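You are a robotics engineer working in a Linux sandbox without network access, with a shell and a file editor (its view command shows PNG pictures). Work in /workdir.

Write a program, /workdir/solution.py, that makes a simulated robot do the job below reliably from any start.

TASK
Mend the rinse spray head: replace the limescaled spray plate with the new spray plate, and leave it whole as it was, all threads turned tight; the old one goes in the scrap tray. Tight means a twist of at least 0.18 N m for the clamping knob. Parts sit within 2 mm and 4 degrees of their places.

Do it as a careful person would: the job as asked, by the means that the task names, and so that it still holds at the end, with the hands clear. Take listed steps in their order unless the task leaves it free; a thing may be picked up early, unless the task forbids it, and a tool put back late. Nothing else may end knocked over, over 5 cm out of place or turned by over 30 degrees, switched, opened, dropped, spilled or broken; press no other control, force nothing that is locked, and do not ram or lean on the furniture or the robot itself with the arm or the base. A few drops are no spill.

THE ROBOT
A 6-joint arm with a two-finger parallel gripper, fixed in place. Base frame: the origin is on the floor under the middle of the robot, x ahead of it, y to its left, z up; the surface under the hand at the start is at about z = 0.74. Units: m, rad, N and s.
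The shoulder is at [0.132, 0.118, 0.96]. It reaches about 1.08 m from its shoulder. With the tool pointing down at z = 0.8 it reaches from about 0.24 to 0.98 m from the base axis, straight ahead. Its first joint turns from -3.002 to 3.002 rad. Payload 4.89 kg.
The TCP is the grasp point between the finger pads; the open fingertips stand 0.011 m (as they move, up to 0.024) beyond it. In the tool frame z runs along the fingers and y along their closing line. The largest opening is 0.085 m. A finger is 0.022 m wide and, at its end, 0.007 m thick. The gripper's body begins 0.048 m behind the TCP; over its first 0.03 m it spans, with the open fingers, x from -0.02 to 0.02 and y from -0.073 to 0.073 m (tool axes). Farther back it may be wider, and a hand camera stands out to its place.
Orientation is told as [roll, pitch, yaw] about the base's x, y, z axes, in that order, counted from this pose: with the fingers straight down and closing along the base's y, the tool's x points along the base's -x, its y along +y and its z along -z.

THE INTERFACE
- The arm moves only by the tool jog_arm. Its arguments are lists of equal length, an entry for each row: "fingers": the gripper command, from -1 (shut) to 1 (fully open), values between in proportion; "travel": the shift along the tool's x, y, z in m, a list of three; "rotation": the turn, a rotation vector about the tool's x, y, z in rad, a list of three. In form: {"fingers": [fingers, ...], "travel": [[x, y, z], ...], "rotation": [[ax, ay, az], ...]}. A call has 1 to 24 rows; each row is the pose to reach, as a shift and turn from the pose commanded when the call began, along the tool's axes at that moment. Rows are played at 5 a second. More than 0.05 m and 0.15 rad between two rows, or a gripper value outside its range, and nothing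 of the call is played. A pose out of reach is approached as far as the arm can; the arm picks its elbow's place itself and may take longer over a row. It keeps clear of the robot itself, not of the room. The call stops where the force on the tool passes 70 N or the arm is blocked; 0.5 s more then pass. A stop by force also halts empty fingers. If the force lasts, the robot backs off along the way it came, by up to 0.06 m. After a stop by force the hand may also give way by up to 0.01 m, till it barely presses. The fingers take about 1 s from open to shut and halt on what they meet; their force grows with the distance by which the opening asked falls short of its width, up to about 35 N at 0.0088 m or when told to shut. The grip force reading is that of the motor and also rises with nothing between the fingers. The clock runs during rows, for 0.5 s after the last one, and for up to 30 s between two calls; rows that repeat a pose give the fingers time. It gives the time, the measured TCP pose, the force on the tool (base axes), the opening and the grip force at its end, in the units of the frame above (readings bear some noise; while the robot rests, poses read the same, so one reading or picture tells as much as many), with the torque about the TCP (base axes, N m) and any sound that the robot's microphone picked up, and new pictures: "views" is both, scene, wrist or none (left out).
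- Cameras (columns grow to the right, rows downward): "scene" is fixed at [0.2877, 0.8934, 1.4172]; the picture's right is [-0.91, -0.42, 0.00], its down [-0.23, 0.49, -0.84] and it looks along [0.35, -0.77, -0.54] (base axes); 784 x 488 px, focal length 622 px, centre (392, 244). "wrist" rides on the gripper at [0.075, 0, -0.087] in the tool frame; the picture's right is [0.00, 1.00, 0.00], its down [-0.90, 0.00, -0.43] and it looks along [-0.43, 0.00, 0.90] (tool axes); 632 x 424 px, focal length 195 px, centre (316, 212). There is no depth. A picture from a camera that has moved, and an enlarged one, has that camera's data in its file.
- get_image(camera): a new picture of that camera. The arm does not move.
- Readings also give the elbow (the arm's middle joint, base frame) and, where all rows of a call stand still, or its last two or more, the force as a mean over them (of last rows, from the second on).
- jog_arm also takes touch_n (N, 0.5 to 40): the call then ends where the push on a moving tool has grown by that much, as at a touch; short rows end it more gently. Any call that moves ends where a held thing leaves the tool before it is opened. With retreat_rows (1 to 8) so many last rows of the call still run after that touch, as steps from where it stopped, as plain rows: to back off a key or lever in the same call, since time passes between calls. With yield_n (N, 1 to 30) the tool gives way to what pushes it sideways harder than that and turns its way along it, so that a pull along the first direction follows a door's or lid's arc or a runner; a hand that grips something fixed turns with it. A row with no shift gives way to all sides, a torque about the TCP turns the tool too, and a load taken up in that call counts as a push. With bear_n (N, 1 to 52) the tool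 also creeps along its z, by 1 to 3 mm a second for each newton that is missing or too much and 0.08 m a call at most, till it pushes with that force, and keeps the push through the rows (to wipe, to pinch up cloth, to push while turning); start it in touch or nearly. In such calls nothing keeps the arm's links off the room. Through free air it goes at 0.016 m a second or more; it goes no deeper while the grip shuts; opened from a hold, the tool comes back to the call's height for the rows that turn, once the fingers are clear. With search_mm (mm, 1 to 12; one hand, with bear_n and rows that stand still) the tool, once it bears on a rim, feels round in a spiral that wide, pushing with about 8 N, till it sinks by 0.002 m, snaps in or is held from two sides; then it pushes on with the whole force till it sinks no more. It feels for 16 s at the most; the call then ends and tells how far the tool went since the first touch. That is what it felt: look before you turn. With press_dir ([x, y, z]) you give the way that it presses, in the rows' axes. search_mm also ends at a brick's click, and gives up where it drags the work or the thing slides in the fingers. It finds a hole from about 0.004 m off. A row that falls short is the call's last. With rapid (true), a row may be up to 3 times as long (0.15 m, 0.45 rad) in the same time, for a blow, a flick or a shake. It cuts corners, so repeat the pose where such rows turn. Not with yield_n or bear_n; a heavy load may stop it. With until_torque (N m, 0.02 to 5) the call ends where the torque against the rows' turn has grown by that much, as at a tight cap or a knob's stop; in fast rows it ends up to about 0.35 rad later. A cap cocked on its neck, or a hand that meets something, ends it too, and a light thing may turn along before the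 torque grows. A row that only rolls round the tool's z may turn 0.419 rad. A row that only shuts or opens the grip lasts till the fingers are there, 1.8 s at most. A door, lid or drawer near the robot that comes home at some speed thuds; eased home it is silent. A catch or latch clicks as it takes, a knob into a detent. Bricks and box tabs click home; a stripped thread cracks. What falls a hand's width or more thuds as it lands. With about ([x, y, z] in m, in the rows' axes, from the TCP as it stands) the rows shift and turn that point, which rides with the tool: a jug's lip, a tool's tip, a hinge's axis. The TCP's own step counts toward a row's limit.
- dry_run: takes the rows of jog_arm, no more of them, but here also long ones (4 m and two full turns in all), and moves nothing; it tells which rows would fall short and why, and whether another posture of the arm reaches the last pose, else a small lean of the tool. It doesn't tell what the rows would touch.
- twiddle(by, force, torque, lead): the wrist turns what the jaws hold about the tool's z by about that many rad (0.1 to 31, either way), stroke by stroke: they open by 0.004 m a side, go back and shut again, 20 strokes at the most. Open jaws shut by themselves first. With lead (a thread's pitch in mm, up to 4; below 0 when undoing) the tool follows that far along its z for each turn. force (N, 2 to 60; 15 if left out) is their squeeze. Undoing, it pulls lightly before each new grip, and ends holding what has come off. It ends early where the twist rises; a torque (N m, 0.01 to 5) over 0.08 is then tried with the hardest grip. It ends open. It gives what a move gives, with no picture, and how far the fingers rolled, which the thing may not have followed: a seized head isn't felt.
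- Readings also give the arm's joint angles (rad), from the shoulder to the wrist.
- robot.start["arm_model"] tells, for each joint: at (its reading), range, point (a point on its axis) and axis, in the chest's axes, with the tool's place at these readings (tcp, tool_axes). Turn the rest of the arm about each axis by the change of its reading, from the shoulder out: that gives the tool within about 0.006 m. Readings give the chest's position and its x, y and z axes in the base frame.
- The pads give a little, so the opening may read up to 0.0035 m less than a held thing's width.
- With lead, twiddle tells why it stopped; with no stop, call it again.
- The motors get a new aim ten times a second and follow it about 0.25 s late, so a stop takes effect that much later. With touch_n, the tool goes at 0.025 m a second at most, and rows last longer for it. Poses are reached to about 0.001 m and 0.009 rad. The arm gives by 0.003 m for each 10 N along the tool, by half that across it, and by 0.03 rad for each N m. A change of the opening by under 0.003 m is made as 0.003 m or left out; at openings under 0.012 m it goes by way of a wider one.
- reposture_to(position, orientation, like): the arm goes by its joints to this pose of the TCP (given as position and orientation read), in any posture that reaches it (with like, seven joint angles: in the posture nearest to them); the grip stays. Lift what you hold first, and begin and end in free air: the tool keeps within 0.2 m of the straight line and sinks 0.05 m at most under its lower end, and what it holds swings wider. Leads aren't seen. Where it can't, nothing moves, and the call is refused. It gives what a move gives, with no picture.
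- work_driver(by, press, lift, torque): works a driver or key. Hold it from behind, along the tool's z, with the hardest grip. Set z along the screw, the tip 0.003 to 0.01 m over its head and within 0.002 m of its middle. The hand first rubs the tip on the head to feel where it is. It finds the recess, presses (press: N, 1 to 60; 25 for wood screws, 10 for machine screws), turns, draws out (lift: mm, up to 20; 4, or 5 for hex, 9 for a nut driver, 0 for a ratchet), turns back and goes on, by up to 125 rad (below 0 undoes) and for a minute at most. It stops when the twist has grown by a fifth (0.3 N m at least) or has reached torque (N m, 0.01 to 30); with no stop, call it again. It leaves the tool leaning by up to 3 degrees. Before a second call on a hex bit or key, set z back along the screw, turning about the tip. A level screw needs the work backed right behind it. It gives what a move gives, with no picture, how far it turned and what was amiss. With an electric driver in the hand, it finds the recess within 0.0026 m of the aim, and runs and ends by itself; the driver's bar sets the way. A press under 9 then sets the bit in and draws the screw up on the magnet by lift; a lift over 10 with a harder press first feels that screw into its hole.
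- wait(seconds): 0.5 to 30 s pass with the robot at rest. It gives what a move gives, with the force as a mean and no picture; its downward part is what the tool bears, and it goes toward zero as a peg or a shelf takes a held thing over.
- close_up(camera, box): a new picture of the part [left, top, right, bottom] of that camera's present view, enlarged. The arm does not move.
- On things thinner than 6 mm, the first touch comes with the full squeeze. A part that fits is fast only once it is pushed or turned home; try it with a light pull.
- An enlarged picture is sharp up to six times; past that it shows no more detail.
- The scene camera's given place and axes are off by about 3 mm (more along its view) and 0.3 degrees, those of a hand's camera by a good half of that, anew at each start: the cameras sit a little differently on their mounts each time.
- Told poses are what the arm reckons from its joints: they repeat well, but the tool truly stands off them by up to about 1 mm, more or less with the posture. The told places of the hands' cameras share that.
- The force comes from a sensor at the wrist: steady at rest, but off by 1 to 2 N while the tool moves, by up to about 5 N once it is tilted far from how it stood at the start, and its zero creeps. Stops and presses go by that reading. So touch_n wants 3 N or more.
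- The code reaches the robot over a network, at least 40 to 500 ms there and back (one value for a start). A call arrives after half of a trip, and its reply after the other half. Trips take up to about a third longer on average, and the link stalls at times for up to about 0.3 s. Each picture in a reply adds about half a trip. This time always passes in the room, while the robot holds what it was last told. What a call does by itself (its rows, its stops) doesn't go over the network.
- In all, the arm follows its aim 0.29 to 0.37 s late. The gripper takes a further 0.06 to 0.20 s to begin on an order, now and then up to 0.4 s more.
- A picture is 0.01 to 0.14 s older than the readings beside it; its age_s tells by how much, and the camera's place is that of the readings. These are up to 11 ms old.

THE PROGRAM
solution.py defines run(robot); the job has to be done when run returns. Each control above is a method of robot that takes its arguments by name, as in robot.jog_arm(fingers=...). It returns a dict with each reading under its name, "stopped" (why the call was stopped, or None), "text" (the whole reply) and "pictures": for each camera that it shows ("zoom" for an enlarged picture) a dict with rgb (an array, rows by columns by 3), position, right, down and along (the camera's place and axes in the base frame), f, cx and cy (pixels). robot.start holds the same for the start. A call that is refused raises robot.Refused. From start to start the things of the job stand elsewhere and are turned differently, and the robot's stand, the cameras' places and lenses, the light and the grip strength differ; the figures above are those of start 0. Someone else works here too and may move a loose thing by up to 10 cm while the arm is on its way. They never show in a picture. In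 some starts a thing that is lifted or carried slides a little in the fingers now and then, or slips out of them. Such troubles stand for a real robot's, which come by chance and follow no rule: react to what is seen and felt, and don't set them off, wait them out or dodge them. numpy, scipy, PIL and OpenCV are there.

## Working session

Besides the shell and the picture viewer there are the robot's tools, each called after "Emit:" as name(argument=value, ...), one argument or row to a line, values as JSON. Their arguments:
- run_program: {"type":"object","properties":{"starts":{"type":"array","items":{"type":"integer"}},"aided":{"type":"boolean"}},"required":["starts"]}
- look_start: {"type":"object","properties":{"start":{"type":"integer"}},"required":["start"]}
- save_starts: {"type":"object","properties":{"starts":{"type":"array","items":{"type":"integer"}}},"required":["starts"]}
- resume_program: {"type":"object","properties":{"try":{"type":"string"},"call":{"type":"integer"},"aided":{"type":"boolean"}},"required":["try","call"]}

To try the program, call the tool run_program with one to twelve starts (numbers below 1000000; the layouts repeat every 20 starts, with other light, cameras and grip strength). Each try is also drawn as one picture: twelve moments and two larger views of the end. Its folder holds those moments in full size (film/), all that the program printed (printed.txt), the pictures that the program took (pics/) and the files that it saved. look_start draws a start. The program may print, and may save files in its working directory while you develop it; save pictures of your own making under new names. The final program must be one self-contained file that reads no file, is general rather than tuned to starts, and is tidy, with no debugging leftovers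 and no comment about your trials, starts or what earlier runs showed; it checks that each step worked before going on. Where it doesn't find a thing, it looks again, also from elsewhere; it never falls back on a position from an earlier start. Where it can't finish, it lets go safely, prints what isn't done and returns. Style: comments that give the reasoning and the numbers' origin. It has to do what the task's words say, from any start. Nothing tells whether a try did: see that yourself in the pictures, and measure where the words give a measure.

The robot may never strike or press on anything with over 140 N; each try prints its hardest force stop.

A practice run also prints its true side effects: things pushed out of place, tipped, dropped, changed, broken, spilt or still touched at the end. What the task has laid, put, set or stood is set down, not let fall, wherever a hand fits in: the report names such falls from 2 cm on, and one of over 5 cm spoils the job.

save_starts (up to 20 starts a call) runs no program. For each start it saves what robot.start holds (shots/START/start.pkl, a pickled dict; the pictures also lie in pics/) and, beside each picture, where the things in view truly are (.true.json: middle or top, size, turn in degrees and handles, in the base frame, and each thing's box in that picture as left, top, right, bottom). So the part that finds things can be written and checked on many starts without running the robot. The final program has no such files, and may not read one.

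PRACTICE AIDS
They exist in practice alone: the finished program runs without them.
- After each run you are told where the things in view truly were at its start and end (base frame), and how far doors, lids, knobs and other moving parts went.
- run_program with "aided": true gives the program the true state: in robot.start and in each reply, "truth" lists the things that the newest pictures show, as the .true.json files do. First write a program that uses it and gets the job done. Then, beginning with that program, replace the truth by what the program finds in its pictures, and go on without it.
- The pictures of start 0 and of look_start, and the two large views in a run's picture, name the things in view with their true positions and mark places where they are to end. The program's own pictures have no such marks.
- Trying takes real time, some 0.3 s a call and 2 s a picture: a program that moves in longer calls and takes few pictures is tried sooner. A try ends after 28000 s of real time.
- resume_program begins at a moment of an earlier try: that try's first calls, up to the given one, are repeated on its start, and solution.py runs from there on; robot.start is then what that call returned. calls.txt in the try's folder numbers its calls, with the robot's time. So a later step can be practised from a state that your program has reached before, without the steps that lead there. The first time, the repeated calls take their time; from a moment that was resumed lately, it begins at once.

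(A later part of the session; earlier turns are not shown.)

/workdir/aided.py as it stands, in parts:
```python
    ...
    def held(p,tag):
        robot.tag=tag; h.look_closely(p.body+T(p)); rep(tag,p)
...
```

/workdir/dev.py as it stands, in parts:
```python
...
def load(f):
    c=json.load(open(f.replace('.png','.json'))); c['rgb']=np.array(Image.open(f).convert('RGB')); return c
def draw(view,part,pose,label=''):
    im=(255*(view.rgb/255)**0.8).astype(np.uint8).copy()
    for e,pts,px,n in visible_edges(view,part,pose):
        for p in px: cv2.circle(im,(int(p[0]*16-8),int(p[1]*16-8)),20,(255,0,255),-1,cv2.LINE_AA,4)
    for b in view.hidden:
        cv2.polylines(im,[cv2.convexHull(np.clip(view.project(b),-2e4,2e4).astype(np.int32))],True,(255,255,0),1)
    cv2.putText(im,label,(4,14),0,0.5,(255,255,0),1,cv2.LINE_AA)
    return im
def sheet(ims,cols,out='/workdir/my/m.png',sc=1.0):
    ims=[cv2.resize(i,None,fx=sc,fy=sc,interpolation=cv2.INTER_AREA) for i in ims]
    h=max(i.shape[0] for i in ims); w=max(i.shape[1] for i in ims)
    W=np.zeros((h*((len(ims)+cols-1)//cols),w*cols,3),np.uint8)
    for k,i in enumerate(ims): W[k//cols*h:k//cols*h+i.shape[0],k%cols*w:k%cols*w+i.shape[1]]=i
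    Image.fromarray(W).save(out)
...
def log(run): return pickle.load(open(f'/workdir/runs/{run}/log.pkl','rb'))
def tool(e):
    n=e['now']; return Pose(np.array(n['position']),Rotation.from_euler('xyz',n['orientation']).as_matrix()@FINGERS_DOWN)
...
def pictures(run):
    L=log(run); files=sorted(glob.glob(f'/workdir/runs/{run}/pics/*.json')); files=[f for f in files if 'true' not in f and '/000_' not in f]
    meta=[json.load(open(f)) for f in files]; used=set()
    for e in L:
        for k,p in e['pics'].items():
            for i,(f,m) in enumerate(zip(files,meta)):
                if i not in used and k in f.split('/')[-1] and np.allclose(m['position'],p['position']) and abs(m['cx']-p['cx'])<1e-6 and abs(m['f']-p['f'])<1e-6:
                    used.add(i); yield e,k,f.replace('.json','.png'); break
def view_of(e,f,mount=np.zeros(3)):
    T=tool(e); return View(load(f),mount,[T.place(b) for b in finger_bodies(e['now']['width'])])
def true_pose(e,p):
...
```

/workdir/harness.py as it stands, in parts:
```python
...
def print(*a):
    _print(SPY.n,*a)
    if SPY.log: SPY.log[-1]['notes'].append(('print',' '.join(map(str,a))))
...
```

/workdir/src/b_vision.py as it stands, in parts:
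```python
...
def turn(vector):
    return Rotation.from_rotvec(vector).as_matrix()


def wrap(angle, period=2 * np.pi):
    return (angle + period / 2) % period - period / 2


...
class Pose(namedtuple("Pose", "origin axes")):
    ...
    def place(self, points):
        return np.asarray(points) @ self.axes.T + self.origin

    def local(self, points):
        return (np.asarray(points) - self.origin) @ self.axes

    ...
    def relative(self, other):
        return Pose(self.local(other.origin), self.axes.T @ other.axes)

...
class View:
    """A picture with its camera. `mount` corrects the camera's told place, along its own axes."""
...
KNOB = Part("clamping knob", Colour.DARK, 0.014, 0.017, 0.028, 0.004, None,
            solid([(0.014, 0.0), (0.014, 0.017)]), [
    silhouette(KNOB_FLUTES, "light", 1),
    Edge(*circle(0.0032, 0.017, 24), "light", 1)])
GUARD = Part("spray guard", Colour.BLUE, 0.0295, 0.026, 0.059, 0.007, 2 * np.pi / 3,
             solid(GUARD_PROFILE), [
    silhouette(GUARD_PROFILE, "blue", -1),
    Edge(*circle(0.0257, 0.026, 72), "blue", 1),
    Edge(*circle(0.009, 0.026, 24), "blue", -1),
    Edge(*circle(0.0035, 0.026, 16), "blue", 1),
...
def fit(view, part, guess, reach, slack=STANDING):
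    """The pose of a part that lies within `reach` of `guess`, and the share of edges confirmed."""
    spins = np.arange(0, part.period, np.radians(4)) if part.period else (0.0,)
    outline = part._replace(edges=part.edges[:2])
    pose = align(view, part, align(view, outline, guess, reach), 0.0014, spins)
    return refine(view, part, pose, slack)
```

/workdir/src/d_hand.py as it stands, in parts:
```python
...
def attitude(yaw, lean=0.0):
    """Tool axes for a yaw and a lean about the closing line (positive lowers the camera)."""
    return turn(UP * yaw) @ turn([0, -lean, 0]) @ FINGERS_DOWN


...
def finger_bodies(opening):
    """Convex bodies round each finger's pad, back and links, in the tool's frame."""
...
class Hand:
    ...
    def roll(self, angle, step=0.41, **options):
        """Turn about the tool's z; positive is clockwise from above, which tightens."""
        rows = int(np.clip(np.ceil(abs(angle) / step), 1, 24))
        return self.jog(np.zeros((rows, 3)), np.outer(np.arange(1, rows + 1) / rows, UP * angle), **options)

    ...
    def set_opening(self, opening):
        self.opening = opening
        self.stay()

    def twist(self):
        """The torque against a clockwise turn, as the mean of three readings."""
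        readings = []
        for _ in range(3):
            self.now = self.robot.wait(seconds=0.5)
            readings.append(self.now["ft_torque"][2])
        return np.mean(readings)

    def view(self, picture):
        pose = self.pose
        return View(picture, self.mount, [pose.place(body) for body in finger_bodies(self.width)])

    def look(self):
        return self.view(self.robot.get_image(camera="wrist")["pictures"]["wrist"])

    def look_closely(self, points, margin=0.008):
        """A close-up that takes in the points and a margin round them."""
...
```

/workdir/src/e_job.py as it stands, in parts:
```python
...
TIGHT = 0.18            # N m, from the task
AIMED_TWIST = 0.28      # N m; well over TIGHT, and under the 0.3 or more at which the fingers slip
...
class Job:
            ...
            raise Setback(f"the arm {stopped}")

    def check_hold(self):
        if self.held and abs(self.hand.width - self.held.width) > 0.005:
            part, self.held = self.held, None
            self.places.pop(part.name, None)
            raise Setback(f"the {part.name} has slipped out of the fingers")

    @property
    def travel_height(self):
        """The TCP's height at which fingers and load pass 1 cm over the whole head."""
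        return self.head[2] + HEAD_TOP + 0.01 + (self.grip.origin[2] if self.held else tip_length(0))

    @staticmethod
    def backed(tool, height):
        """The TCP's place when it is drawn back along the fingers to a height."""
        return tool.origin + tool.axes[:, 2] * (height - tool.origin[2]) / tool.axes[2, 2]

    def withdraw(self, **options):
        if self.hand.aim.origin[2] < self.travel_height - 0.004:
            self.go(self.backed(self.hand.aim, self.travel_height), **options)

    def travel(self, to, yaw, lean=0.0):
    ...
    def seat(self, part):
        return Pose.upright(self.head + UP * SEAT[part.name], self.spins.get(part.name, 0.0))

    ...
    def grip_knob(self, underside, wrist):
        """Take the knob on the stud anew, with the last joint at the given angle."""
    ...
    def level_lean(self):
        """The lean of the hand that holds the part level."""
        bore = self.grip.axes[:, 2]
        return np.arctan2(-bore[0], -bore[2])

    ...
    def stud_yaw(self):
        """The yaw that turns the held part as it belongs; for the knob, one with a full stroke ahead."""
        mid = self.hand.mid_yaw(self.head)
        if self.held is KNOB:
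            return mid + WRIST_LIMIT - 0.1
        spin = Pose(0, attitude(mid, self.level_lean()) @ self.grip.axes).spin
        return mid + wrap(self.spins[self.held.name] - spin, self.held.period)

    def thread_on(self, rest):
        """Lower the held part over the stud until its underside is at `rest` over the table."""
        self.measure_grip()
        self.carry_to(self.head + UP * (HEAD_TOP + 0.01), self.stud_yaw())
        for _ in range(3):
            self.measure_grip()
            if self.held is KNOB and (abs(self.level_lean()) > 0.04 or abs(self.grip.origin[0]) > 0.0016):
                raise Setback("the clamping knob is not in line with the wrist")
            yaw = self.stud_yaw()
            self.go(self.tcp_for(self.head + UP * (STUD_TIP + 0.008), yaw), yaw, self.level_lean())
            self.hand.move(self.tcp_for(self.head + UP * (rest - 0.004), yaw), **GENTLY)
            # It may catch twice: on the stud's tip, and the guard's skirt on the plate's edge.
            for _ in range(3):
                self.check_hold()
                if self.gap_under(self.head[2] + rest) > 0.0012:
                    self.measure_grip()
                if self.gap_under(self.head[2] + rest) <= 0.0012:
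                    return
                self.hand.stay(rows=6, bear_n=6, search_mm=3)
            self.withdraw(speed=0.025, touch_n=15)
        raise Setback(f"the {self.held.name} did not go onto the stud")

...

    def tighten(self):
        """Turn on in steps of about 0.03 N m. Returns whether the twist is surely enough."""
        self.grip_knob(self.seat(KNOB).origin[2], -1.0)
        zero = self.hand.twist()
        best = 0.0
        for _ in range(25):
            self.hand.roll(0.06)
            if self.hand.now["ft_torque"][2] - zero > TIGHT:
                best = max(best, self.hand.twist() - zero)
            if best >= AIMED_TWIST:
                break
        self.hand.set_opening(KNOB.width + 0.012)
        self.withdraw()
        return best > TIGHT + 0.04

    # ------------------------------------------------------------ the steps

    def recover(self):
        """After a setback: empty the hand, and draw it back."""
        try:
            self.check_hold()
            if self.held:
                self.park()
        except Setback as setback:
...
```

View /workdir/runs/009_start6/film.png

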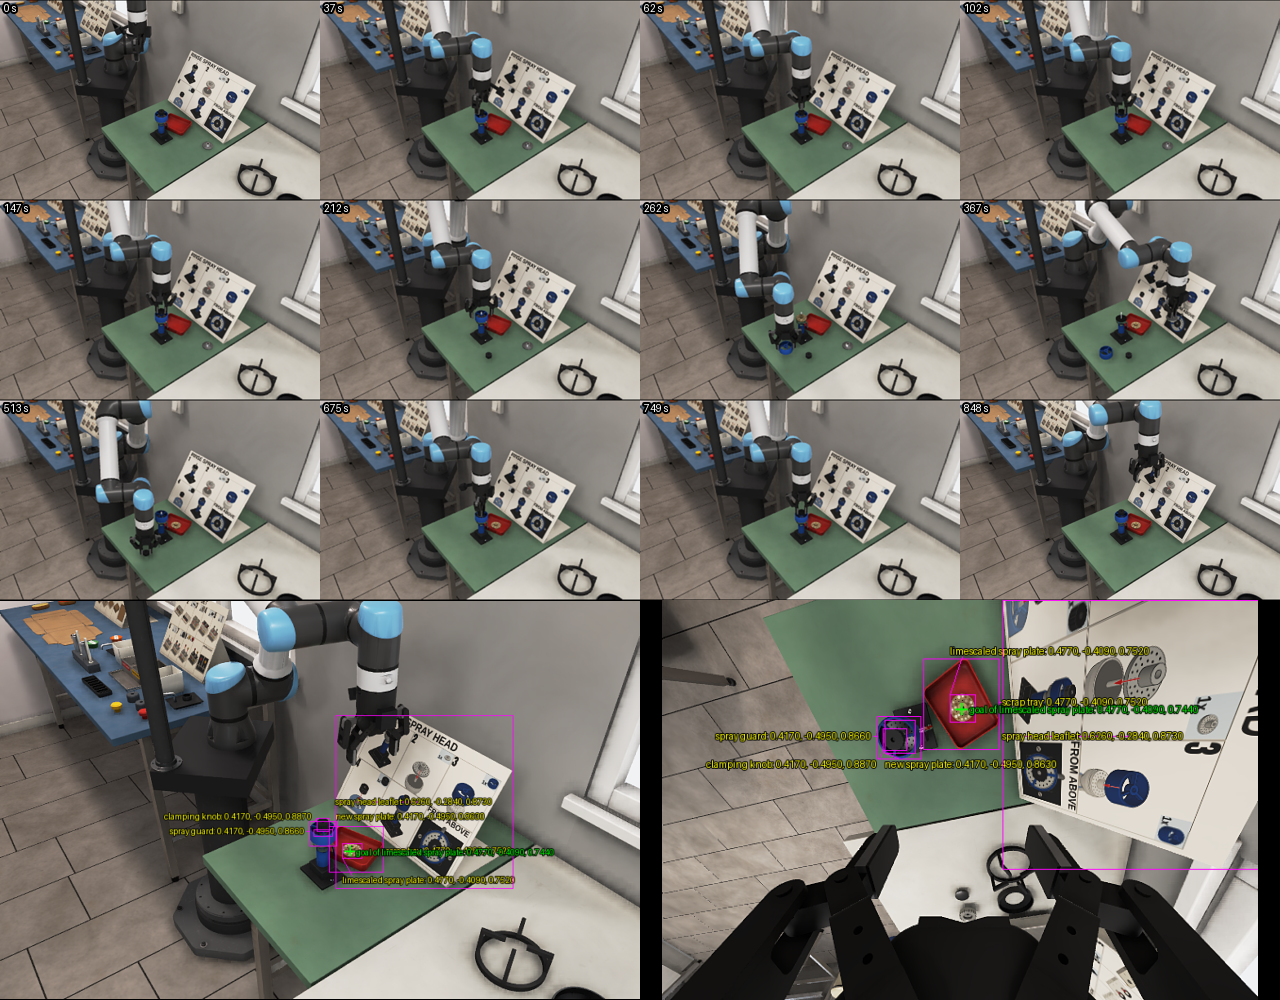

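```bash
cd /workdir && cat > t5.py <<'E'
from dev import *
run='009_start6'; ims=[]
for e,k,f in pictures(run):
    if e['n'] in (78,83,227,230,235,254,256,261,280,283,286):
        n=[x for x in e['notes'] if x[0]=='fit'][-1]
        v=view_of(e,f,np.array(n[9])); T=tool(e); r=T.relative(v.told)
        x=e['truth'][KNOB.name]
        print(e['n'],(r.origin*1000).round(2),np.round(Rotation.from_matrix(r.axes).as_rotvec(),4),'mount',np.round(np.array(n[9])*1000,1),'true in hand',(T.local(x['centre'])*1000).round(1),e['now']['joint angles'][-1])
        ims.append(draw(v,KNOB,Pose(np.array(n[2]),np.array(n[3])),str(e['n'])))
sheet(ims,4,sc=0.75)
E
python t5.py; python rep.py c 009_start6 283 300;  python rep.py c 009_start6 330 446 | grep -v wait
```

```text
78 [ 74.1    0.1  -87.05] [-0.3494 -0.3492  1.5424] mount [-1.4  1.5 -0.7] true in hand [ 1.  -0.5 19.7] -2.798
83 [ 75.76  -0.45 -87.27] [-0.3486 -0.3492  1.5423] mount [-1.4  1.5 -0.7] true in hand [ 1.2  0.4 19.2] 0.592
227 [ 75.46  -0.38 -87.48] [-0.3485 -0.3499  1.5426] mount [-1.4  1.5 -0.7] true in hand [-1.2  0.4 19.4] 0.6
230 [ 74.58   0.7  -87.16] [-0.349  -0.3499  1.5427] mount [-1.4  1.5 -0.7] true in hand [-1.   0.2 19.1] -2.695
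235 [ 75.94  -0.01 -87.45] [-0.3482 -0.3479  1.5423] mount [-1.4  1.5 -0.7] true in hand [-0.8  0.4 19. ] -0.003
254 [ 76.    -0.45 -87.2 ] [-0.3499 -0.3494  1.5423] mount [-1.4  1.5 -0.7] true in hand [-1.3  0.1 18.9] -0.002
256 [ 74.37   0.49 -87.42] [-0.3493 -0.3489  1.5414] mount [-1.4  1.5 -0.7] true in hand [-1.  -0.6 19. ] -2.693
261 [ 76.01  -0.3  -87.22] [-0.3479 -0.3477  1.5421] mount [-1.4  1.5 -0.7] true in hand [-1.   0.5 19.7] 0.0
280 [ 75.62  -0.34 -87.2 ] [-0.3487 -0.3473  1.5428] mount [-1.4  1.5 -0.7] true in hand [-0.6  0.4 19.3] 0.0
283 [ 74.6    0.51 -86.98] [-0.349  -0.3493  1.5428] mount [-1.4  1.5 -0.7] true in hand [-0.4 -0.2 19.4] -2.695
286 [ 74.5    0.37 -87.62] [-0.3496 -0.3498  1.5429] mount [-1.4  1.5 -0.7] true in hand [-0.  -0.1 18.7] -2.695
283 close thread_on/measure_grip 546.4 [0.4168, -0.4943, 0.9334] [-0.2, -0.5, 0.7] 0.0 0.0275 j7 -2.695   
284 jog_a start_thread/thread_on 548.4 [0.4168, -0.4953, 0.9272] [-0.4, 0.1, 1.3] 0.02 0.0275 j7 -2.695   
285 jog_a start_thread/thread_on 550.6 [0.4169, -0.4957, 0.9157] [-0.4, 0.9, 1.8] 0.01 0.0275 j7 -2.695 {'touch_n': 4} stopped in row 7: the force on the tool changed by as much as was asked; the commanded pose now lies 
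286 close thread_on/measure_grip 550.6 [0.4169, -0.4957, 0.9157] [-0.4, 0.9, 1.8] 0.01 0.0275 j7 -2.695   
287 jog_a start_thread/thread_on 569.6 [0.4168, -0.495, 0.9119] [-1.6, 2.0, 8.0] 0.01 0.0272 j7 -2.737 {'bear_n': 6, 'search_mm': 3}  ['the tool went since the first touch: [0.0001, 0.0001, -0.0006]']
288 jog_a screw_on/start_thread 574.0 [0.4168, -0.4951, 0.9108] [1.7, 1.0, 5.7] 0.03 0.0272 j7 2.803 {'bear_n': 5}  
289 jog_a start_thread/knob_is_free 575.9 [0.4168, -0.495, 0.9108] [0.0, 0.3, 0.2] 0.04 0.0272 j7 2.805 {'touch_n': 4} stopped in row 5: the force on the tool changed by as much as was asked; the commanded pose now lies 
290 jog_a screw_on/grip_knob 577.7 [0.4167, -0.4951, 0.9108] [-0.3, 0.1, 1.1] -0.01 0.0405 j7 2.8   
291 jog_a screw_on/grip_knob 581.4 [0.4165, -0.4953, 0.9109] [-0.3, 0.0, 1.0] 0.0 0.0405 j7 -2.798   
292 jog_a screw_on/grip_knob 582.6 [0.4165, -0.4943, 0.9109] [-0.2, -0.2, 0.7] 0.0 0.0405 j7 -2.801   
293 jog_a screw_on/grip_knob 584.3 [0.4167, -0.4944, 0.911] [0.8, -0.3, 1.1] 0.01 0.028 j7 -2.801   
294 jog_a bring:clamp/screw_on 589.7 [0.4162, -0.4947, 0.9102] [-0.3, -0.4, 0.9] 0.02 0.028 j7 2.8 {'until_torque': 0.08}  
295 jog_a screw_on/grip_knob 591.4 [0.416, -0.4947, 0.9111] [-0.3, -0.5, 1.1] 0.0 0.0395 j7 2.796   
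296 jog_a screw_on/grip_knob 595.1 [0.4162, -0.4945, 0.9111] [-0.3, -0.2, 1.0] -0.02 0.0395 j7 -2.798   
297 jog_a screw_on/grip_knob 596.2 [0.4164, -0.4946, 0.9101] [-0.4, -0.1, 1.0] 0.0 0.0395 j7 -2.794   
298 jog_a screw_on/grip_knob 598.2 [0.4168, -0.4945, 0.9103] [1.5, 0.0, 1.7] 0.0 0.028 j7 -2.794   
299 jog_a bring:clamp/screw_on 603.7 [0.4161, -0.4946, 0.9095] [-0.3, 0.4, -1.8] -0.01 0.028 j7 2.801 {'until_torque': 0.08}  
300 jog_a screw_on/grip_knob 606.1 [0.4161, -0.4947, 0.9105] [-0.2, -0.2, 0.7] 0.0 0.0395 j7 2.8   
332 jog_a screw_on/tighten 681.7 [0.4163, -0.4952, 0.9065] [0.1, -4.1, 1.3] 0.11 0.0275 j7 -0.951   
333 jog_a screw_on/tighten 682.9 [0.4163, -0.4952, 0.9065] [-0.3, -5.1, 1.4] 0.12 0.0275 j7 -0.894   
334 jog_a screw_on/tighten 684.0 [0.4163, -0.4952, 0.9065] [0.0, -3.9, 1.3] 0.15 0.0275 j7 -0.833   
335 jog_a screw_on/tighten 685.2 [0.4163, -0.4951, 0.9065] [0.0, -5.2, 0.9] 0.15 0.0275 j7 -0.775   
336 jog_a screw_on/tighten 686.4 [0.4163, -0.4951, 0.9064] [0.4, -4.4, 0.9] 0.21 0.0275 j7 -0.716   
340 jog_a screw_on/tighten 691.5 [0.4163, -0.4951, 0.9064] [0.0, -4.1, 1.1] 0.26 0.0275 j7 -0.654   
344 jog_a screw_on/tighten 696.6 [0.4164, -0.4951, 0.9064] [-0.8, -5.5, 1.1] 0.28 0.0275 j7 -0.595   
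348 jog_a screw_on/tighten 701.6 [0.4164, -0.4949, 0.9063] [-0.6, -5.9, 1.0] 0.27 0.0275 j7 -0.536   
352 jog_a screw_on/tighten 706.7 [0.4164, -0.4949, 0.9062] [-0.6, -5.0, 1.1] 0.27 0.0275 j7 -0.473   
356 jog_a screw_on/tighten 711.8 [0.4164, -0.4948, 0.9061] [-0.8, -1.7, 0.9] 0.4 0.0275 j7 -0.414   
360 jog_a screw_on/tighten 716.9 [0.4164, -0.4948, 0.9059] [-0.5, -0.5, 1.0] 0.42 0.028 j7 -0.354   
364 jog_a screw_on/tighten 722.0 [0.4163, -0.4947, 0.9056] [-0.9, -0.7, 1.1] 0.36 0.028 j7 -0.293   
368 jog_a screw_on/tighten 728.0 [0.4163, -0.4946, 0.9055] [-1.4, -0.3, 0.7] 0.07 0.028 j7 -0.225   
369 jog_a screw_on/tighten 729.1 [0.4164, -0.4947, 0.9056] [-0.2, 0.1, 0.8] 0.3 0.028 j7 -0.169   
373 jog_a screw_on/tighten 734.2 [0.4164, -0.4947, 0.906] [-0.8, 0.1, 0.9] 0.17 0.0275 j7 -0.113   
374 jog_a screw_on/tighten 735.4 [0.4165, -0.4947, 0.9061] [0.6, -2.8, 0.9] 0.12 0.0272 j7 -0.047   
375 jog_a screw_on/tighten 736.5 [0.4165, -0.4948, 0.9062] [-0.6, 0.0, 0.8] 0.35 0.0272 j7 0.009   
379 jog_a screw_on/tighten 742.4 [0.4164, -0.4943, 0.9065] [-1.1, 0.1, 0.6] 0.12 0.0272 j7 0.072   
380 jog_a screw_on/tighten 743.6 [0.4164, -0.4943, 0.9065] [0.2, 0.0, 1.0] 0.47 0.0272 j7 0.12   
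384 jog_a screw_on/tighten 748.8 [0.4165, -0.4943, 0.9063] [-0.5, -0.5, 0.7] 0.57 0.0272 j7 0.18   
388 jog_a screw_on/tighten 754.0 [0.4165, -0.4942, 0.9061] [-0.3, 0.0, 0.8] 0.51 0.0275 j7 0.237   
392 jog_a screw_on/tighten 759.1 [0.4166, -0.4943, 0.9061] [-0.8, 0.0, 1.2] 0.48 0.0275 j7 0.304   
396 jog_a screw_on/tighten 764.3 [0.4167, -0.4943, 0.9059] [-1.6, -0.2, 0.6] 0.4 0.028 j7 0.365   
400 jog_a screw_on/tighten 769.3 [0.4168, -0.4942, 0.9056] [0.5, -0.8, 0.5] 0.37 0.028 j7 0.424   
404 jog_a screw_on/tighten 774.3 [0.4169, -0.4941, 0.9055] [-0.7, -0.1, 0.8] 0.32 0.028 j7 0.487   
408 jog_a screw_on/tighten 780.0 [0.4168, -0.4942, 0.9065] [-0.5, -0.2, 0.7] -0.02 0.04 j7 0.499   
409 jog_a tighten/withdraw 781.1 [0.4161, -0.4944, 0.9294] [-0.2, 0.2, 0.8] -0.02 0.04 j7 0.497   
410 jog_a screw_on/grip_knob 782.5 [0.416, -0.4944, 0.9292] [-0.3, -0.2, 0.6] -0.03 0.04 j7 0.497   
411 jog_a screw_on/grip_knob 785.3 [0.4161, -0.4945, 0.9294] [-0.5, 0.0, 0.7] -0.01 0.04 j7 -2.803   
412 jog_a screw_on/grip_knob 787.1 [0.4161, -0.4945, 0.9063] [-0.5, 0.0, 1.5] 0.0 0.04 j7 -2.801   
413 jog_a screw_on/grip_knob 788.9 [0.4169, -0.4943, 0.9063] [1.0, 2.0, 3.0] -0.02 0.0275 j7 -2.803   
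414 jog_a bring:clamp/screw_on 789.9 [0.4169, -0.4945, 0.9063] [0.2, -0.3, 1.2] -0.29 0.0275 j7 -2.791 {'until_torque': 0.08} stopped in row 2: the torque grew by the amount asked; the commanded pose is now the measured one 
415 jog_a bring:clamp/screw_on 791.6 [0.4169, -0.4945, 0.9063] [-0.9, 0.0, 1.3] 0.0 0.0408 j7 -2.8   
416 jog_a screw_on/withdraw 792.8 [0.4166, -0.4943, 0.9296] [-0.9, 0.2, 0.7] -0.03 0.0408 j7 -2.8   
417 jog_a feel_top/travel 798.0 [0.4165, -0.494, 0.9409] [-0.4, 0.0, 0.9] 0.0 0.0 j7 -0.007   
418 jog_a screw_on/feel_top 800.8 [0.4166, -0.4943, 0.9195] [-0.1, -0.2, 2.0] 0.0 0.0 j7 -0.009 {'touch_n': 4} stopped in row 10: the force on the tool changed by as much as was asked; the commanded pose now lie 
419 jog_a screw_on/feel_top 801.9 [0.4154, -0.4943, 0.9308] [-0.3, -0.1, 0.2] -0.02 0.0 j7 -0.014   
420 jog_a tighten/grip_knob 803.9 [0.4155, -0.4945, 0.9309] [-0.6, 0.3, 0.3] -0.02 0.04 j7 -0.014   
421 jog_a tighten/grip_knob 805.4 [0.4161, -0.4941, 0.9308] [-0.2, 0.2, 0.9] -0.01 0.04 j7 -0.998   
422 jog_a tighten/grip_knob 807.4 [0.4163, -0.494, 0.9058] [-0.5, 0.3, 1.2] 0.0 0.04 j7 -0.997   
423 jog_a tighten/grip_knob 809.4 [0.416, -0.495, 0.9062] [-1.8, -1.8, 2.8] -0.06 0.0275 j7 -0.997   
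427 jog_a screw_on/tighten 814.4 [0.4163, -0.4951, 0.9062] [0.3, -3.7, 1.1] 0.22 0.0275 j7 -0.946   
431 jog_a screw_on/tighten 819.6 [0.4163, -0.495, 0.9062] [0.4, -4.2, 0.9] 0.23 0.0272 j7 -0.89   
435 jog_a screw_on/tighten 824.6 [0.4163, -0.495, 0.9062] [0.1, -2.8, 0.8] 0.44 0.0272 j7 -0.831   
439 jog_a screw_on/tighten 829.6 [0.4166, -0.4951, 0.906] [0.1, -1.2, 0.9] 0.5 0.0272 j7 -0.773   
443 jog_a screw_on/tighten 835.1 [0.4162, -0.4944, 0.9057] [-0.7, 0.0, 0.8] -0.02 0.0405 j7 -0.752   
444 jog_a tighten/withdraw 836.2 [0.416, -0.4943, 0.9292] [-0.6, 0.0, 0.6] -0.03 0.0405 j7 -0.752   
445 jog_a inspect/travel 838.9 [0.4768, -0.4082, 0.9294] [-0.8, -0.5, 0.9] -0.02 0.0405 j7 0.407   
446 get_i inspect/look_around 838.9 [0.4768, -0.4082, 0.9294] [-0.8, -0.5, 0.9] -0.02 0.0405 j7 0.407   
```

View /workdir/my/m.png

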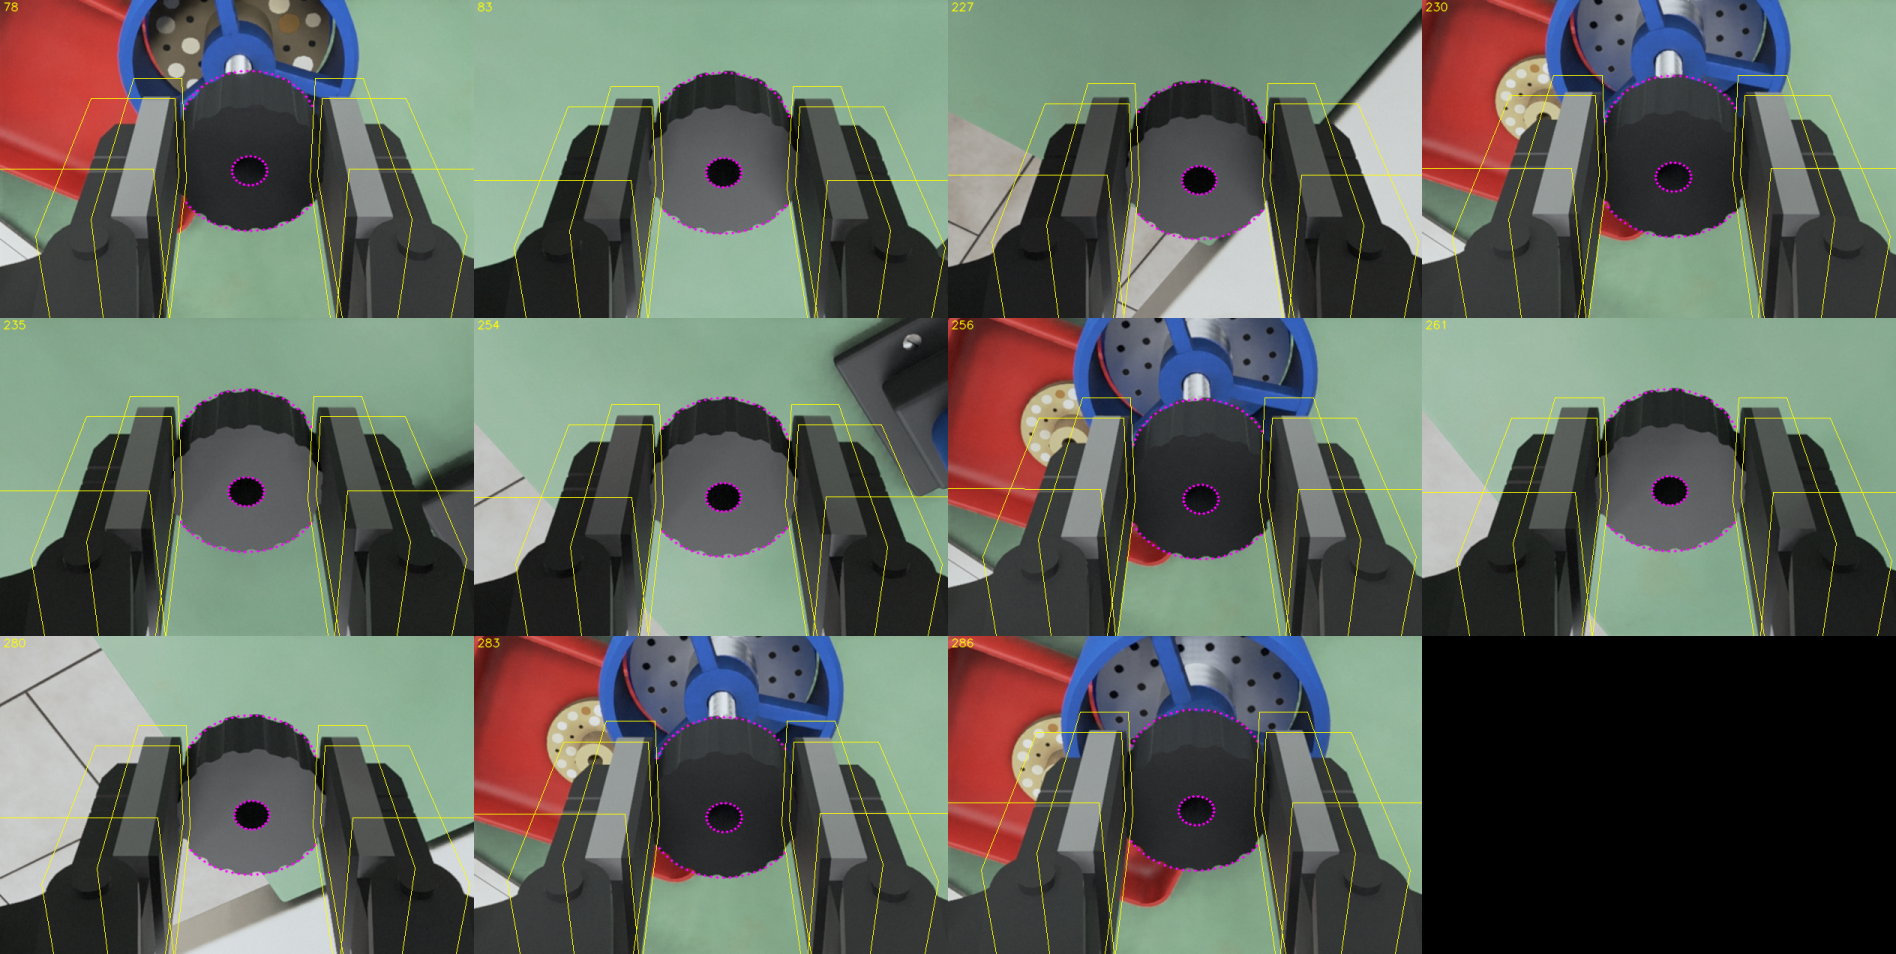

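```bash
cd /workdir && python rep.py c 009_start6 318 372 | cut -c1-150; echo; python rep.py c 009_start0 285 312 | cut -c1-150; python - <<'E'
exec(open('/workdir/dev.py').read())
L=log('009_start6'); print(L[329]['text']); print(L[286]['text'])
E
```

```text
318 jog_a screw_on/grip_knob 655.6 [0.4167, -0.495, 0.9069] [-0.3, -0.1, 1.3] -0.02 0.0272 j7 -2.805   
319 jog_a bring:clamp/screw_on 659.0 [0.4166, -0.4953, 0.906] [0.5, 0.0, 0.9] -0.08 0.0272 j7 1.471 {'until_torque': 0.08} stopped in row 13: the torq
320 jog_a bring:clamp/screw_on 660.8 [0.4167, -0.4952, 0.906] [0.1, 0.1, 0.7] 0.0 0.0405 j7 1.436   
321 jog_a screw_on/withdraw 661.9 [0.4166, -0.4948, 0.9298] [-0.1, 0.2, 0.7] -0.02 0.0405 j7 1.436   
322 jog_a feel_top/travel 665.0 [0.4165, -0.4945, 0.9418] [-0.3, 0.1, 0.6] -0.02 0.0 j7 -0.023   
323 jog_a screw_on/feel_top 667.9 [0.4165, -0.4948, 0.9191] [-0.2, -0.1, 1.7] 0.0 0.0 j7 -0.021 {'touch_n': 4} stopped in row 10: the force on the too
324 jog_a screw_on/feel_top 669.0 [0.4165, -0.4947, 0.9314] [-0.1, -0.2, 0.8] -0.02 0.0 j7 -0.021   
325 jog_a tighten/grip_knob 671.0 [0.4164, -0.4947, 0.9314] [0.1, 0.0, 0.9] -0.01 0.04 j7 -0.024   
326 jog_a tighten/grip_knob 672.6 [0.4165, -0.4949, 0.9316] [0.0, -0.2, 0.6] -0.02 0.04 j7 -1.005   
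327 jog_a tighten/grip_knob 674.5 [0.4164, -0.4948, 0.9064] [-0.2, -0.1, 0.9] -0.02 0.04 j7 -1.004   
328 jog_a tighten/grip_knob 676.6 [0.4163, -0.4952, 0.9065] [-0.4, -2.3, 0.9] -0.01 0.0275 j7 -1.004   
329 wait screw_on/tighten 677.9 [0.4163, -0.4952, 0.9065] [-0.7, -2.9, 1.4] 0.01 0.0275 j7 -1.004 {'seconds': 0.5}  
330 wait screw_on/tighten 679.2 [0.4163, -0.4952, 0.9065] [-0.5, -2.5, 1.0] 0.0 0.0275 j7 -1.004 {'seconds': 0.5}  
331 wait screw_on/tighten 680.5 [0.4163, -0.4952, 0.9065] [-0.5, -2.7, 1.0] 0.0 0.0275 j7 -1.004 {'seconds': 0.5}  
332 jog_a screw_on/tighten 681.7 [0.4163, -0.4952, 0.9065] [0.1, -4.1, 1.3] 0.11 0.0275 j7 -0.951   
333 jog_a screw_on/tighten 682.9 [0.4163, -0.4952, 0.9065] [-0.3, -5.1, 1.4] 0.12 0.0275 j7 -0.894   
334 jog_a screw_on/tighten 684.0 [0.4163, -0.4952, 0.9065] [0.0, -3.9, 1.3] 0.15 0.0275 j7 -0.833   
335 jog_a screw_on/tighten 685.2 [0.4163, -0.4951, 0.9065] [0.0, -5.2, 0.9] 0.15 0.0275 j7 -0.775   
336 jog_a screw_on/tighten 686.4 [0.4163, -0.4951, 0.9064] [0.4, -4.4, 0.9] 0.21 0.0275 j7 -0.716   
337 wait screw_on/tighten 687.8 [0.4163, -0.4951, 0.9064] [-0.3, -4.1, 0.7] 0.1 0.0275 j7 -0.712 {'seconds': 0.5}  
338 wait screw_on/tighten 689.0 [0.4163, -0.4951, 0.9064] [-0.1, -3.3, 0.8] 0.08 0.0275 j7 -0.712 {'seconds': 0.5}  
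339 wait screw_on/tighten 690.3 [0.4162, -0.4951, 0.9064] [0.0, -3.4, 1.1] 0.05 0.0275 j7 -0.712 {'seconds': 0.5}  
340 jog_a screw_on/tighten 691.5 [0.4163, -0.4951, 0.9064] [0.0, -4.1, 1.1] 0.26 0.0275 j7 -0.654   
341 wait screw_on/tighten 692.8 [0.4163, -0.4951, 0.9064] [0.4, -4.4, 1.0] 0.09 0.0275 j7 -0.649 {'seconds': 0.5}  
342 wait screw_on/tighten 694.1 [0.4163, -0.4951, 0.9064] [0.4, -4.8, 1.0] 0.1 0.0275 j7 -0.649 {'seconds': 0.5}  
343 wait screw_on/tighten 695.4 [0.4163, -0.4951, 0.9064] [0.5, -4.2, 0.9] 0.1 0.0275 j7 -0.649 {'seconds': 0.5}  
344 jog_a screw_on/tighten 696.6 [0.4164, -0.4951, 0.9064] [-0.8, -5.5, 1.1] 0.28 0.0275 j7 -0.595   
345 wait screw_on/tighten 697.9 [0.4163, -0.495, 0.9064] [0.5, -2.1, 2.3] 0.19 0.0275 j7 -0.59 {'seconds': 0.5}  
346 wait screw_on/tighten 699.1 [0.4163, -0.495, 0.9064] [0.3, -6.0, 1.0] 0.05 0.0275 j7 -0.588 {'seconds': 0.5}  
347 wait screw_on/tighten 700.5 [0.4163, -0.495, 0.9063] [0.8, -2.6, 1.4] 0.14 0.0275 j7 -0.588 {'seconds': 0.5}  
348 jog_a screw_on/tighten 701.6 [0.4164, -0.4949, 0.9063] [-0.6, -5.9, 1.0] 0.27 0.0275 j7 -0.536   
349 wait screw_on/tighten 703.0 [0.4164, -0.4949, 0.9063] [-0.3, -5.3, 1.2] 0.15 0.0275 j7 -0.529 {'seconds': 0.5}  
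350 wait screw_on/tighten 704.3 [0.4163, -0.4948, 0.9063] [1.2, -5.9, 1.0] 0.06 0.0275 j7 -0.527 {'seconds': 0.5}  
351 wait screw_on/tighten 705.6 [0.4163, -0.4948, 0.9062] [0.9, -4.1, 1.6] 0.16 0.0275 j7 -0.527 {'seconds': 0.5}  
352 jog_a screw_on/tighten 706.7 [0.4164, -0.4949, 0.9062] [-0.6, -5.0, 1.1] 0.27 0.0275 j7 -0.473   
353 wait screw_on/tighten 708.0 [0.4164, -0.4948, 0.9062] [1.3, -4.4, 1.2] 0.17 0.0275 j7 -0.466 {'seconds': 0.5}  
354 wait screw_on/tighten 709.3 [0.4164, -0.4948, 0.9061] [0.8, -6.3, 1.0] 0.05 0.0275 j7 -0.464 {'seconds': 0.5}  
355 wait screw_on/tighten 710.7 [0.4163, -0.4948, 0.9061] [-0.3, -6.2, 0.5] 0.03 0.0275 j7 -0.464 {'seconds': 0.5}  
356 jog_a screw_on/tighten 711.8 [0.4164, -0.4948, 0.9061] [-0.8, -1.7, 0.9] 0.4 0.0275 j7 -0.414   
357 wait screw_on/tighten 713.1 [0.4163, -0.4948, 0.906] [0.1, -1.0, 0.8] 0.17 0.0275 j7 -0.405 {'seconds': 0.5}  
358 wait screw_on/tighten 714.4 [0.4163, -0.4948, 0.906] [-1.6, -1.0, 1.0] 0.02 0.0275 j7 -0.403 {'seconds': 0.5}  
359 wait screw_on/tighten 715.7 [0.4163, -0.4948, 0.9059] [-0.2, 0.6, 1.0] 0.08 0.0275 j7 -0.403 {'seconds': 0.5}  
360 jog_a screw_on/tighten 716.9 [0.4164, -0.4948, 0.9059] [-0.5, -0.5, 1.0] 0.42 0.028 j7 -0.354   
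361 wait screw_on/tighten 718.2 [0.4163, -0.4947, 0.9057] [-0.4, -0.6, 0.9] 0.18 0.028 j7 -0.346 {'seconds': 0.5}  
362 wait screw_on/tighten 719.5 [0.4163, -0.4947, 0.9057] [-0.7, 0.0, 0.9] 0.02 0.028 j7 -0.344 {'seconds': 0.5}  
363 wait screw_on/tighten 720.9 [0.4163, -0.4947, 0.9056] [-0.3, 0.5, 1.2] 0.01 0.028 j7 -0.342 {'seconds': 0.5}  
364 jog_a screw_on/tighten 722.0 [0.4163, -0.4947, 0.9056] [-0.9, -0.7, 1.1] 0.36 0.028 j7 -0.293   
365 wait screw_on/tighten 723.3 [0.4163, -0.4947, 0.9055] [0.7, 0.5, 1.2] 0.16 0.028 j7 -0.284 {'seconds': 0.5}  
366 wait screw_on/tighten 724.6 [0.4163, -0.4947, 0.9054] [0.3, 0.1, 0.8] 0.12 0.028 j7 -0.283 {'seconds': 0.5}  
367 wait screw_on/tighten 725.9 [0.4163, -0.4946, 0.9054] [-0.2, -0.3, 0.8] 0.06 0.028 j7 -0.283 {'seconds': 0.5}  
368 jog_a screw_on/tighten 728.0 [0.4163, -0.4946, 0.9055] [-1.4, -0.3, 0.7] 0.07 0.028 j7 -0.225   
369 jog_a screw_on/tighten 729.1 [0.4164, -0.4947, 0.9056] [-0.2, 0.1, 0.8] 0.3 0.028 j7 -0.169   
370 wait screw_on/tighten 730.4 [0.4164, -0.4947, 0.9057] [-0.5, -0.3, 1.0] -0.05 0.028 j7 -0.162 {'seconds': 0.5}  
371 wait screw_on/tighten 731.8 [0.4164, -0.4947, 0.9058] [-0.6, -0.4, 0.9] -0.09 0.028 j7 -0.161 {'seconds': 0.5}  
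372 wait screw_on/tighten 733.1 [0.4164, -0.4947, 0.9059] [0.9, 0.4, 0.7] 0.03 0.028 j7 -0.159 {'seconds': 0.5}  

285 wait screw_on/tighten 469.3 [0.5947, 0.3055, 0.9066] [0.5, 1.3, -1.0] 0.22 0.0275 j7 0.072 {'seconds': 0.5}  
286 jog_a screw_on/tighten 470.2 [0.5949, 0.3054, 0.9067] [-0.3, 0.2, -0.8] 0.44 0.0275 j7 0.122   
287 wait screw_on/tighten 471.3 [0.595, 0.3054, 0.9067] [-0.9, -0.1, -0.8] 0.18 0.0275 j7 0.127 {'seconds': 0.5}  
288 wait screw_on/tighten 472.4 [0.595, 0.3054, 0.9068] [-0.9, -0.1, -0.8] 0.09 0.0275 j7 0.131 {'seconds': 0.5}  
289 wait screw_on/tighten 473.4 [0.595, 0.3054, 0.9068] [-0.3, 0.3, -0.6] 0.17 0.0275 j7 0.131 {'seconds': 0.5}  
290 jog_a screw_on/tighten 474.4 [0.595, 0.3055, 0.9069] [0.2, 0.1, -0.6] 0.39 0.0281 j7 0.187   
291 wait screw_on/tighten 475.4 [0.595, 0.3054, 0.9069] [-0.3, -0.5, -0.3] 0.22 0.0281 j7 0.194 {'seconds': 0.5}  
292 wait screw_on/tighten 476.5 [0.595, 0.3055, 0.907] [-0.2, -0.6, -0.5] 0.08 0.0281 j7 0.195 {'seconds': 0.5}  
293 wait screw_on/tighten 477.5 [0.595, 0.3055, 0.907] [-0.1, -1.3, -0.3] 0.06 0.0281 j7 0.197 {'seconds': 0.5}  
294 jog_a screw_on/tighten 478.5 [0.595, 0.3055, 0.9071] [0.0, 0.2, -0.4] 0.35 0.0281 j7 0.248   
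295 wait screw_on/tighten 479.6 [0.595, 0.3055, 0.9072] [-1.0, -0.1, -0.3] 0.07 0.0281 j7 0.253 {'seconds': 0.5}  
296 wait screw_on/tighten 480.6 [0.595, 0.3054, 0.9072] [-0.8, -1.3, -0.2] 0.1 0.0281 j7 0.255 {'seconds': 0.5}  
297 wait screw_on/tighten 481.7 [0.5949, 0.3055, 0.9072] [0.3, 0.9, -0.2] 0.11 0.0281 j7 0.257 {'seconds': 0.5}  
298 jog_a screw_on/tighten 483.5 [0.5949, 0.3055, 0.9072] [-0.3, 0.3, -0.4] 0.16 0.0281 j7 0.312   
299 jog_a screw_on/tighten 484.5 [0.595, 0.3055, 0.9071] [0.1, -0.4, 2.1] 0.25 0.0281 j7 0.37   
300 wait screw_on/tighten 485.5 [0.5949, 0.3055, 0.9071] [1.0, 0.9, 1.6] 0.15 0.0275 j7 0.374 {'seconds': 0.5}  
301 wait screw_on/tighten 486.6 [0.5949, 0.3056, 0.907] [0.3, 0.2, 2.0] -0.02 0.0275 j7 0.377 {'seconds': 0.5}  
302 wait screw_on/tighten 487.7 [0.5949, 0.3056, 0.907] [-0.2, -1.0, 2.9] -0.09 0.0275 j7 0.379 {'seconds': 0.5}  
303 jog_a screw_on/tighten 488.6 [0.5948, 0.3056, 0.907] [-0.5, 0.5, -0.2] 0.19 0.0275 j7 0.431   
304 wait screw_on/tighten 489.7 [0.5948, 0.3056, 0.9069] [-0.5, 1.7, -0.4] 0.12 0.0275 j7 0.435 {'seconds': 0.5}  
305 wait screw_on/tighten 490.7 [0.5948, 0.3056, 0.9069] [-1.2, -0.8, 0.2] -0.06 0.0275 j7 0.438 {'seconds': 0.5}  
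306 wait screw_on/tighten 491.8 [0.5948, 0.3056, 0.9069] [-0.5, 2.0, -0.4] 0.05 0.0275 j7 0.438 {'seconds': 0.5}  
307 jog_a screw_on/tighten 492.7 [0.5948, 0.3056, 0.9069] [0.3, 0.3, -0.4] 0.21 0.0273 j7 0.49   
308 wait screw_on/tighten 493.8 [0.5948, 0.3056, 0.9069] [0.7, 2.0, -0.3] 0.18 0.0273 j7 0.496 {'seconds': 0.5}  
309 wait screw_on/tighten 494.9 [0.5948, 0.3056, 0.9069] [1.2, 0.9, -0.5] 0.03 0.0273 j7 0.497 {'seconds': 0.5}  
310 wait screw_on/tighten 495.9 [0.5948, 0.3056, 0.9069] [-0.1, 0.6, -0.3] -0.09 0.0273 j7 0.499 {'seconds': 0.5}  
311 jog_a screw_on/tighten 497.4 [0.5948, 0.3056, 0.9068] [0.0, 0.4, -0.2] 0.01 0.0403 j7 0.499   
312 jog_a tighten/withdraw 498.4 [0.5946, 0.3056, 0.9297] [0.4, -0.1, -0.6] 0.0 0.0403 j7 0.499   
clock: 679.2
position: [0.4163, -0.4952, 0.9065]
orientation: [0.004, -0.002, -0.168]
wrist_force: [-0.5, -2.5, 1.0]
mean force: [-0.58, -2.64, 1.14]
ft_torque: [-0.06, 0.01, 0.0]
width: 0.0275
grasp_force: 32.4
joint angles: [-1.169, 0.389, 0.0, 1.731, 2.119, 1.567, -1.004]
elbow: [0.129, -0.145, 1.3531]
chest position: [-0.0001, -0.0001, 0.9601]
chest axes: [[1.0, 0.0, 0.0], [0.0, 1.0, 0.0001], [0.0, -0.0001, 1.0]]
clock: 569.6
position: [0.4168, -0.495, 0.9119]
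orientation: [0.003, 0.019, 1.573]
wrist_force: [-1.6, 2.0, 8.0]
mean force: [-0.04, 0.03, 5.94]
ft_torque: [-0.15, -0.12, 0.01]
width: 0.0272
grasp_force: 32.9
joint angles: [-1.162, 0.377, 0.0, 1.738, 2.133, 1.581, -2.737]
elbow: [0.129, -0.1411, 1.355]
joints allow a turn about the tool's z of: [5.76, -0.175]
the tool went since the first touch: [0.0001, 0.0001, -0.0006]
chest position: [-0.0002, 0.0002, 0.9601]
chest axes: [[1.0, 0.0, 0.0001], [0.0, 1.0, -0.0002], [-0.0001, 0.0002, 1.0]]
```

```bash
cd /workdir && python - <<'E'
p='src/d_hand.py'; s=open(p).read()
a=s.index("    def twist(self):"); b=s.index("    def look(self):")
s=s[:a]+'''    def view(self, picture):
        """The camera's told place wanders by a millimetre against the TCP's as the wrist turns.
        It is the fingers that are to be aimed, so the place is reckoned from the TCP."""
        pose = self.pose
        return View({**picture, "position": pose.place(self.lens_on_tool.origin)}, self.mount,
                    [pose.place(body) for body in finger_bodies(self.width)])

'''+s[b:]
s=s.replace('''    @property
    def wrist(self):''','''    @property
    def twist(self):
        """The torque against a clockwise turn."""
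        return self.now["ft_torque"][2]

    @property
    def wrist(self):''')
open(p,'w').write(s)
p='src/b_vision.py'; s=open(p).read()
s=s.replace("spins = np.arange(0, part.period, np.radians(4)) if","spins = np.arange(-part.period / 2, part.period / 2, np.radians(4)) if")
open(p,'w').write(s)
p='src/e_job.py'; s=open(p).read()
a=s.index("    def tighten(self):"); b=s.index("    # ------------------------------------------------------------ the steps")
s=s[:a]+'''    def tighten(self):
        """Turn on in steps of about 0.03 N m. The pads relax within a second, so what counts is the
        reading right after a step, as the median of three. Returns whether that is surely enough."""
        zero = self.hand.twist
        self.grip_knob(self.seat(KNOB).origin[2], -1.0)
        readings, best = [0.0, 0.0], 0.0
        while best < AIMED_TWIST and len(readings) < 30:
            self.hand.roll(0.06)
            readings.append(self.hand.twist - zero)
            best = max(best, np.median(readings[-3:]))
        self.hand.set_opening(KNOB.width + 0.012)
        self.withdraw()
        return best > TIGHT + 0.04

'''+s[b:]
s=s.replace('''        """The lean of the hand that holds the part level."""
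        bore = self.grip.axes[:, 2]
        return np.arctan2(-bore[0], -bore[2])''','''        """The lean of the hand that holds the part level. The knob is to be turned about
        the tool's own axis, so for it up to 2 degrees are left out."""
        bore = self.grip.axes[:, 2]
        lean = np.arctan2(-bore[0], -bore[2])
        return 0.0 if self.held is KNOB and abs(lean) < 0.04 else lean''')
s=s.replace("(abs(self.level_lean()) > 0.04 or abs(self.grip.origin[0]) > 0.0016)","(self.level_lean() or abs(self.grip.origin[0]) > 0.0018)")
s=s.replace('''        spin = Pose(0, attitude(mid, self.level_lean()) @ self.grip.axes).spin
        return mid + wrap(self.spins[self.held.name] - spin, self.held.period)''','''        spin = Pose(0, attitude(mid, self.level_lean()) @ self.grip.axes).spin
        swing = wrap(self.spins[self.held.name] - spin)
        return mid + (swing if self.held is GUARD and abs(swing) < 2.5 else wrap(swing, self.held.period))''')
open(p,'w').write(s)
p='dev.py'; s=open(p).read()
s=s.replace("T=tool(e); return View(load(f),mount,","T=tool(e); return View(load(f),mount,")
open(p,'w').write(s)
E
cat src/*.py harness.py > solution.py
```

```text
(no output)
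```

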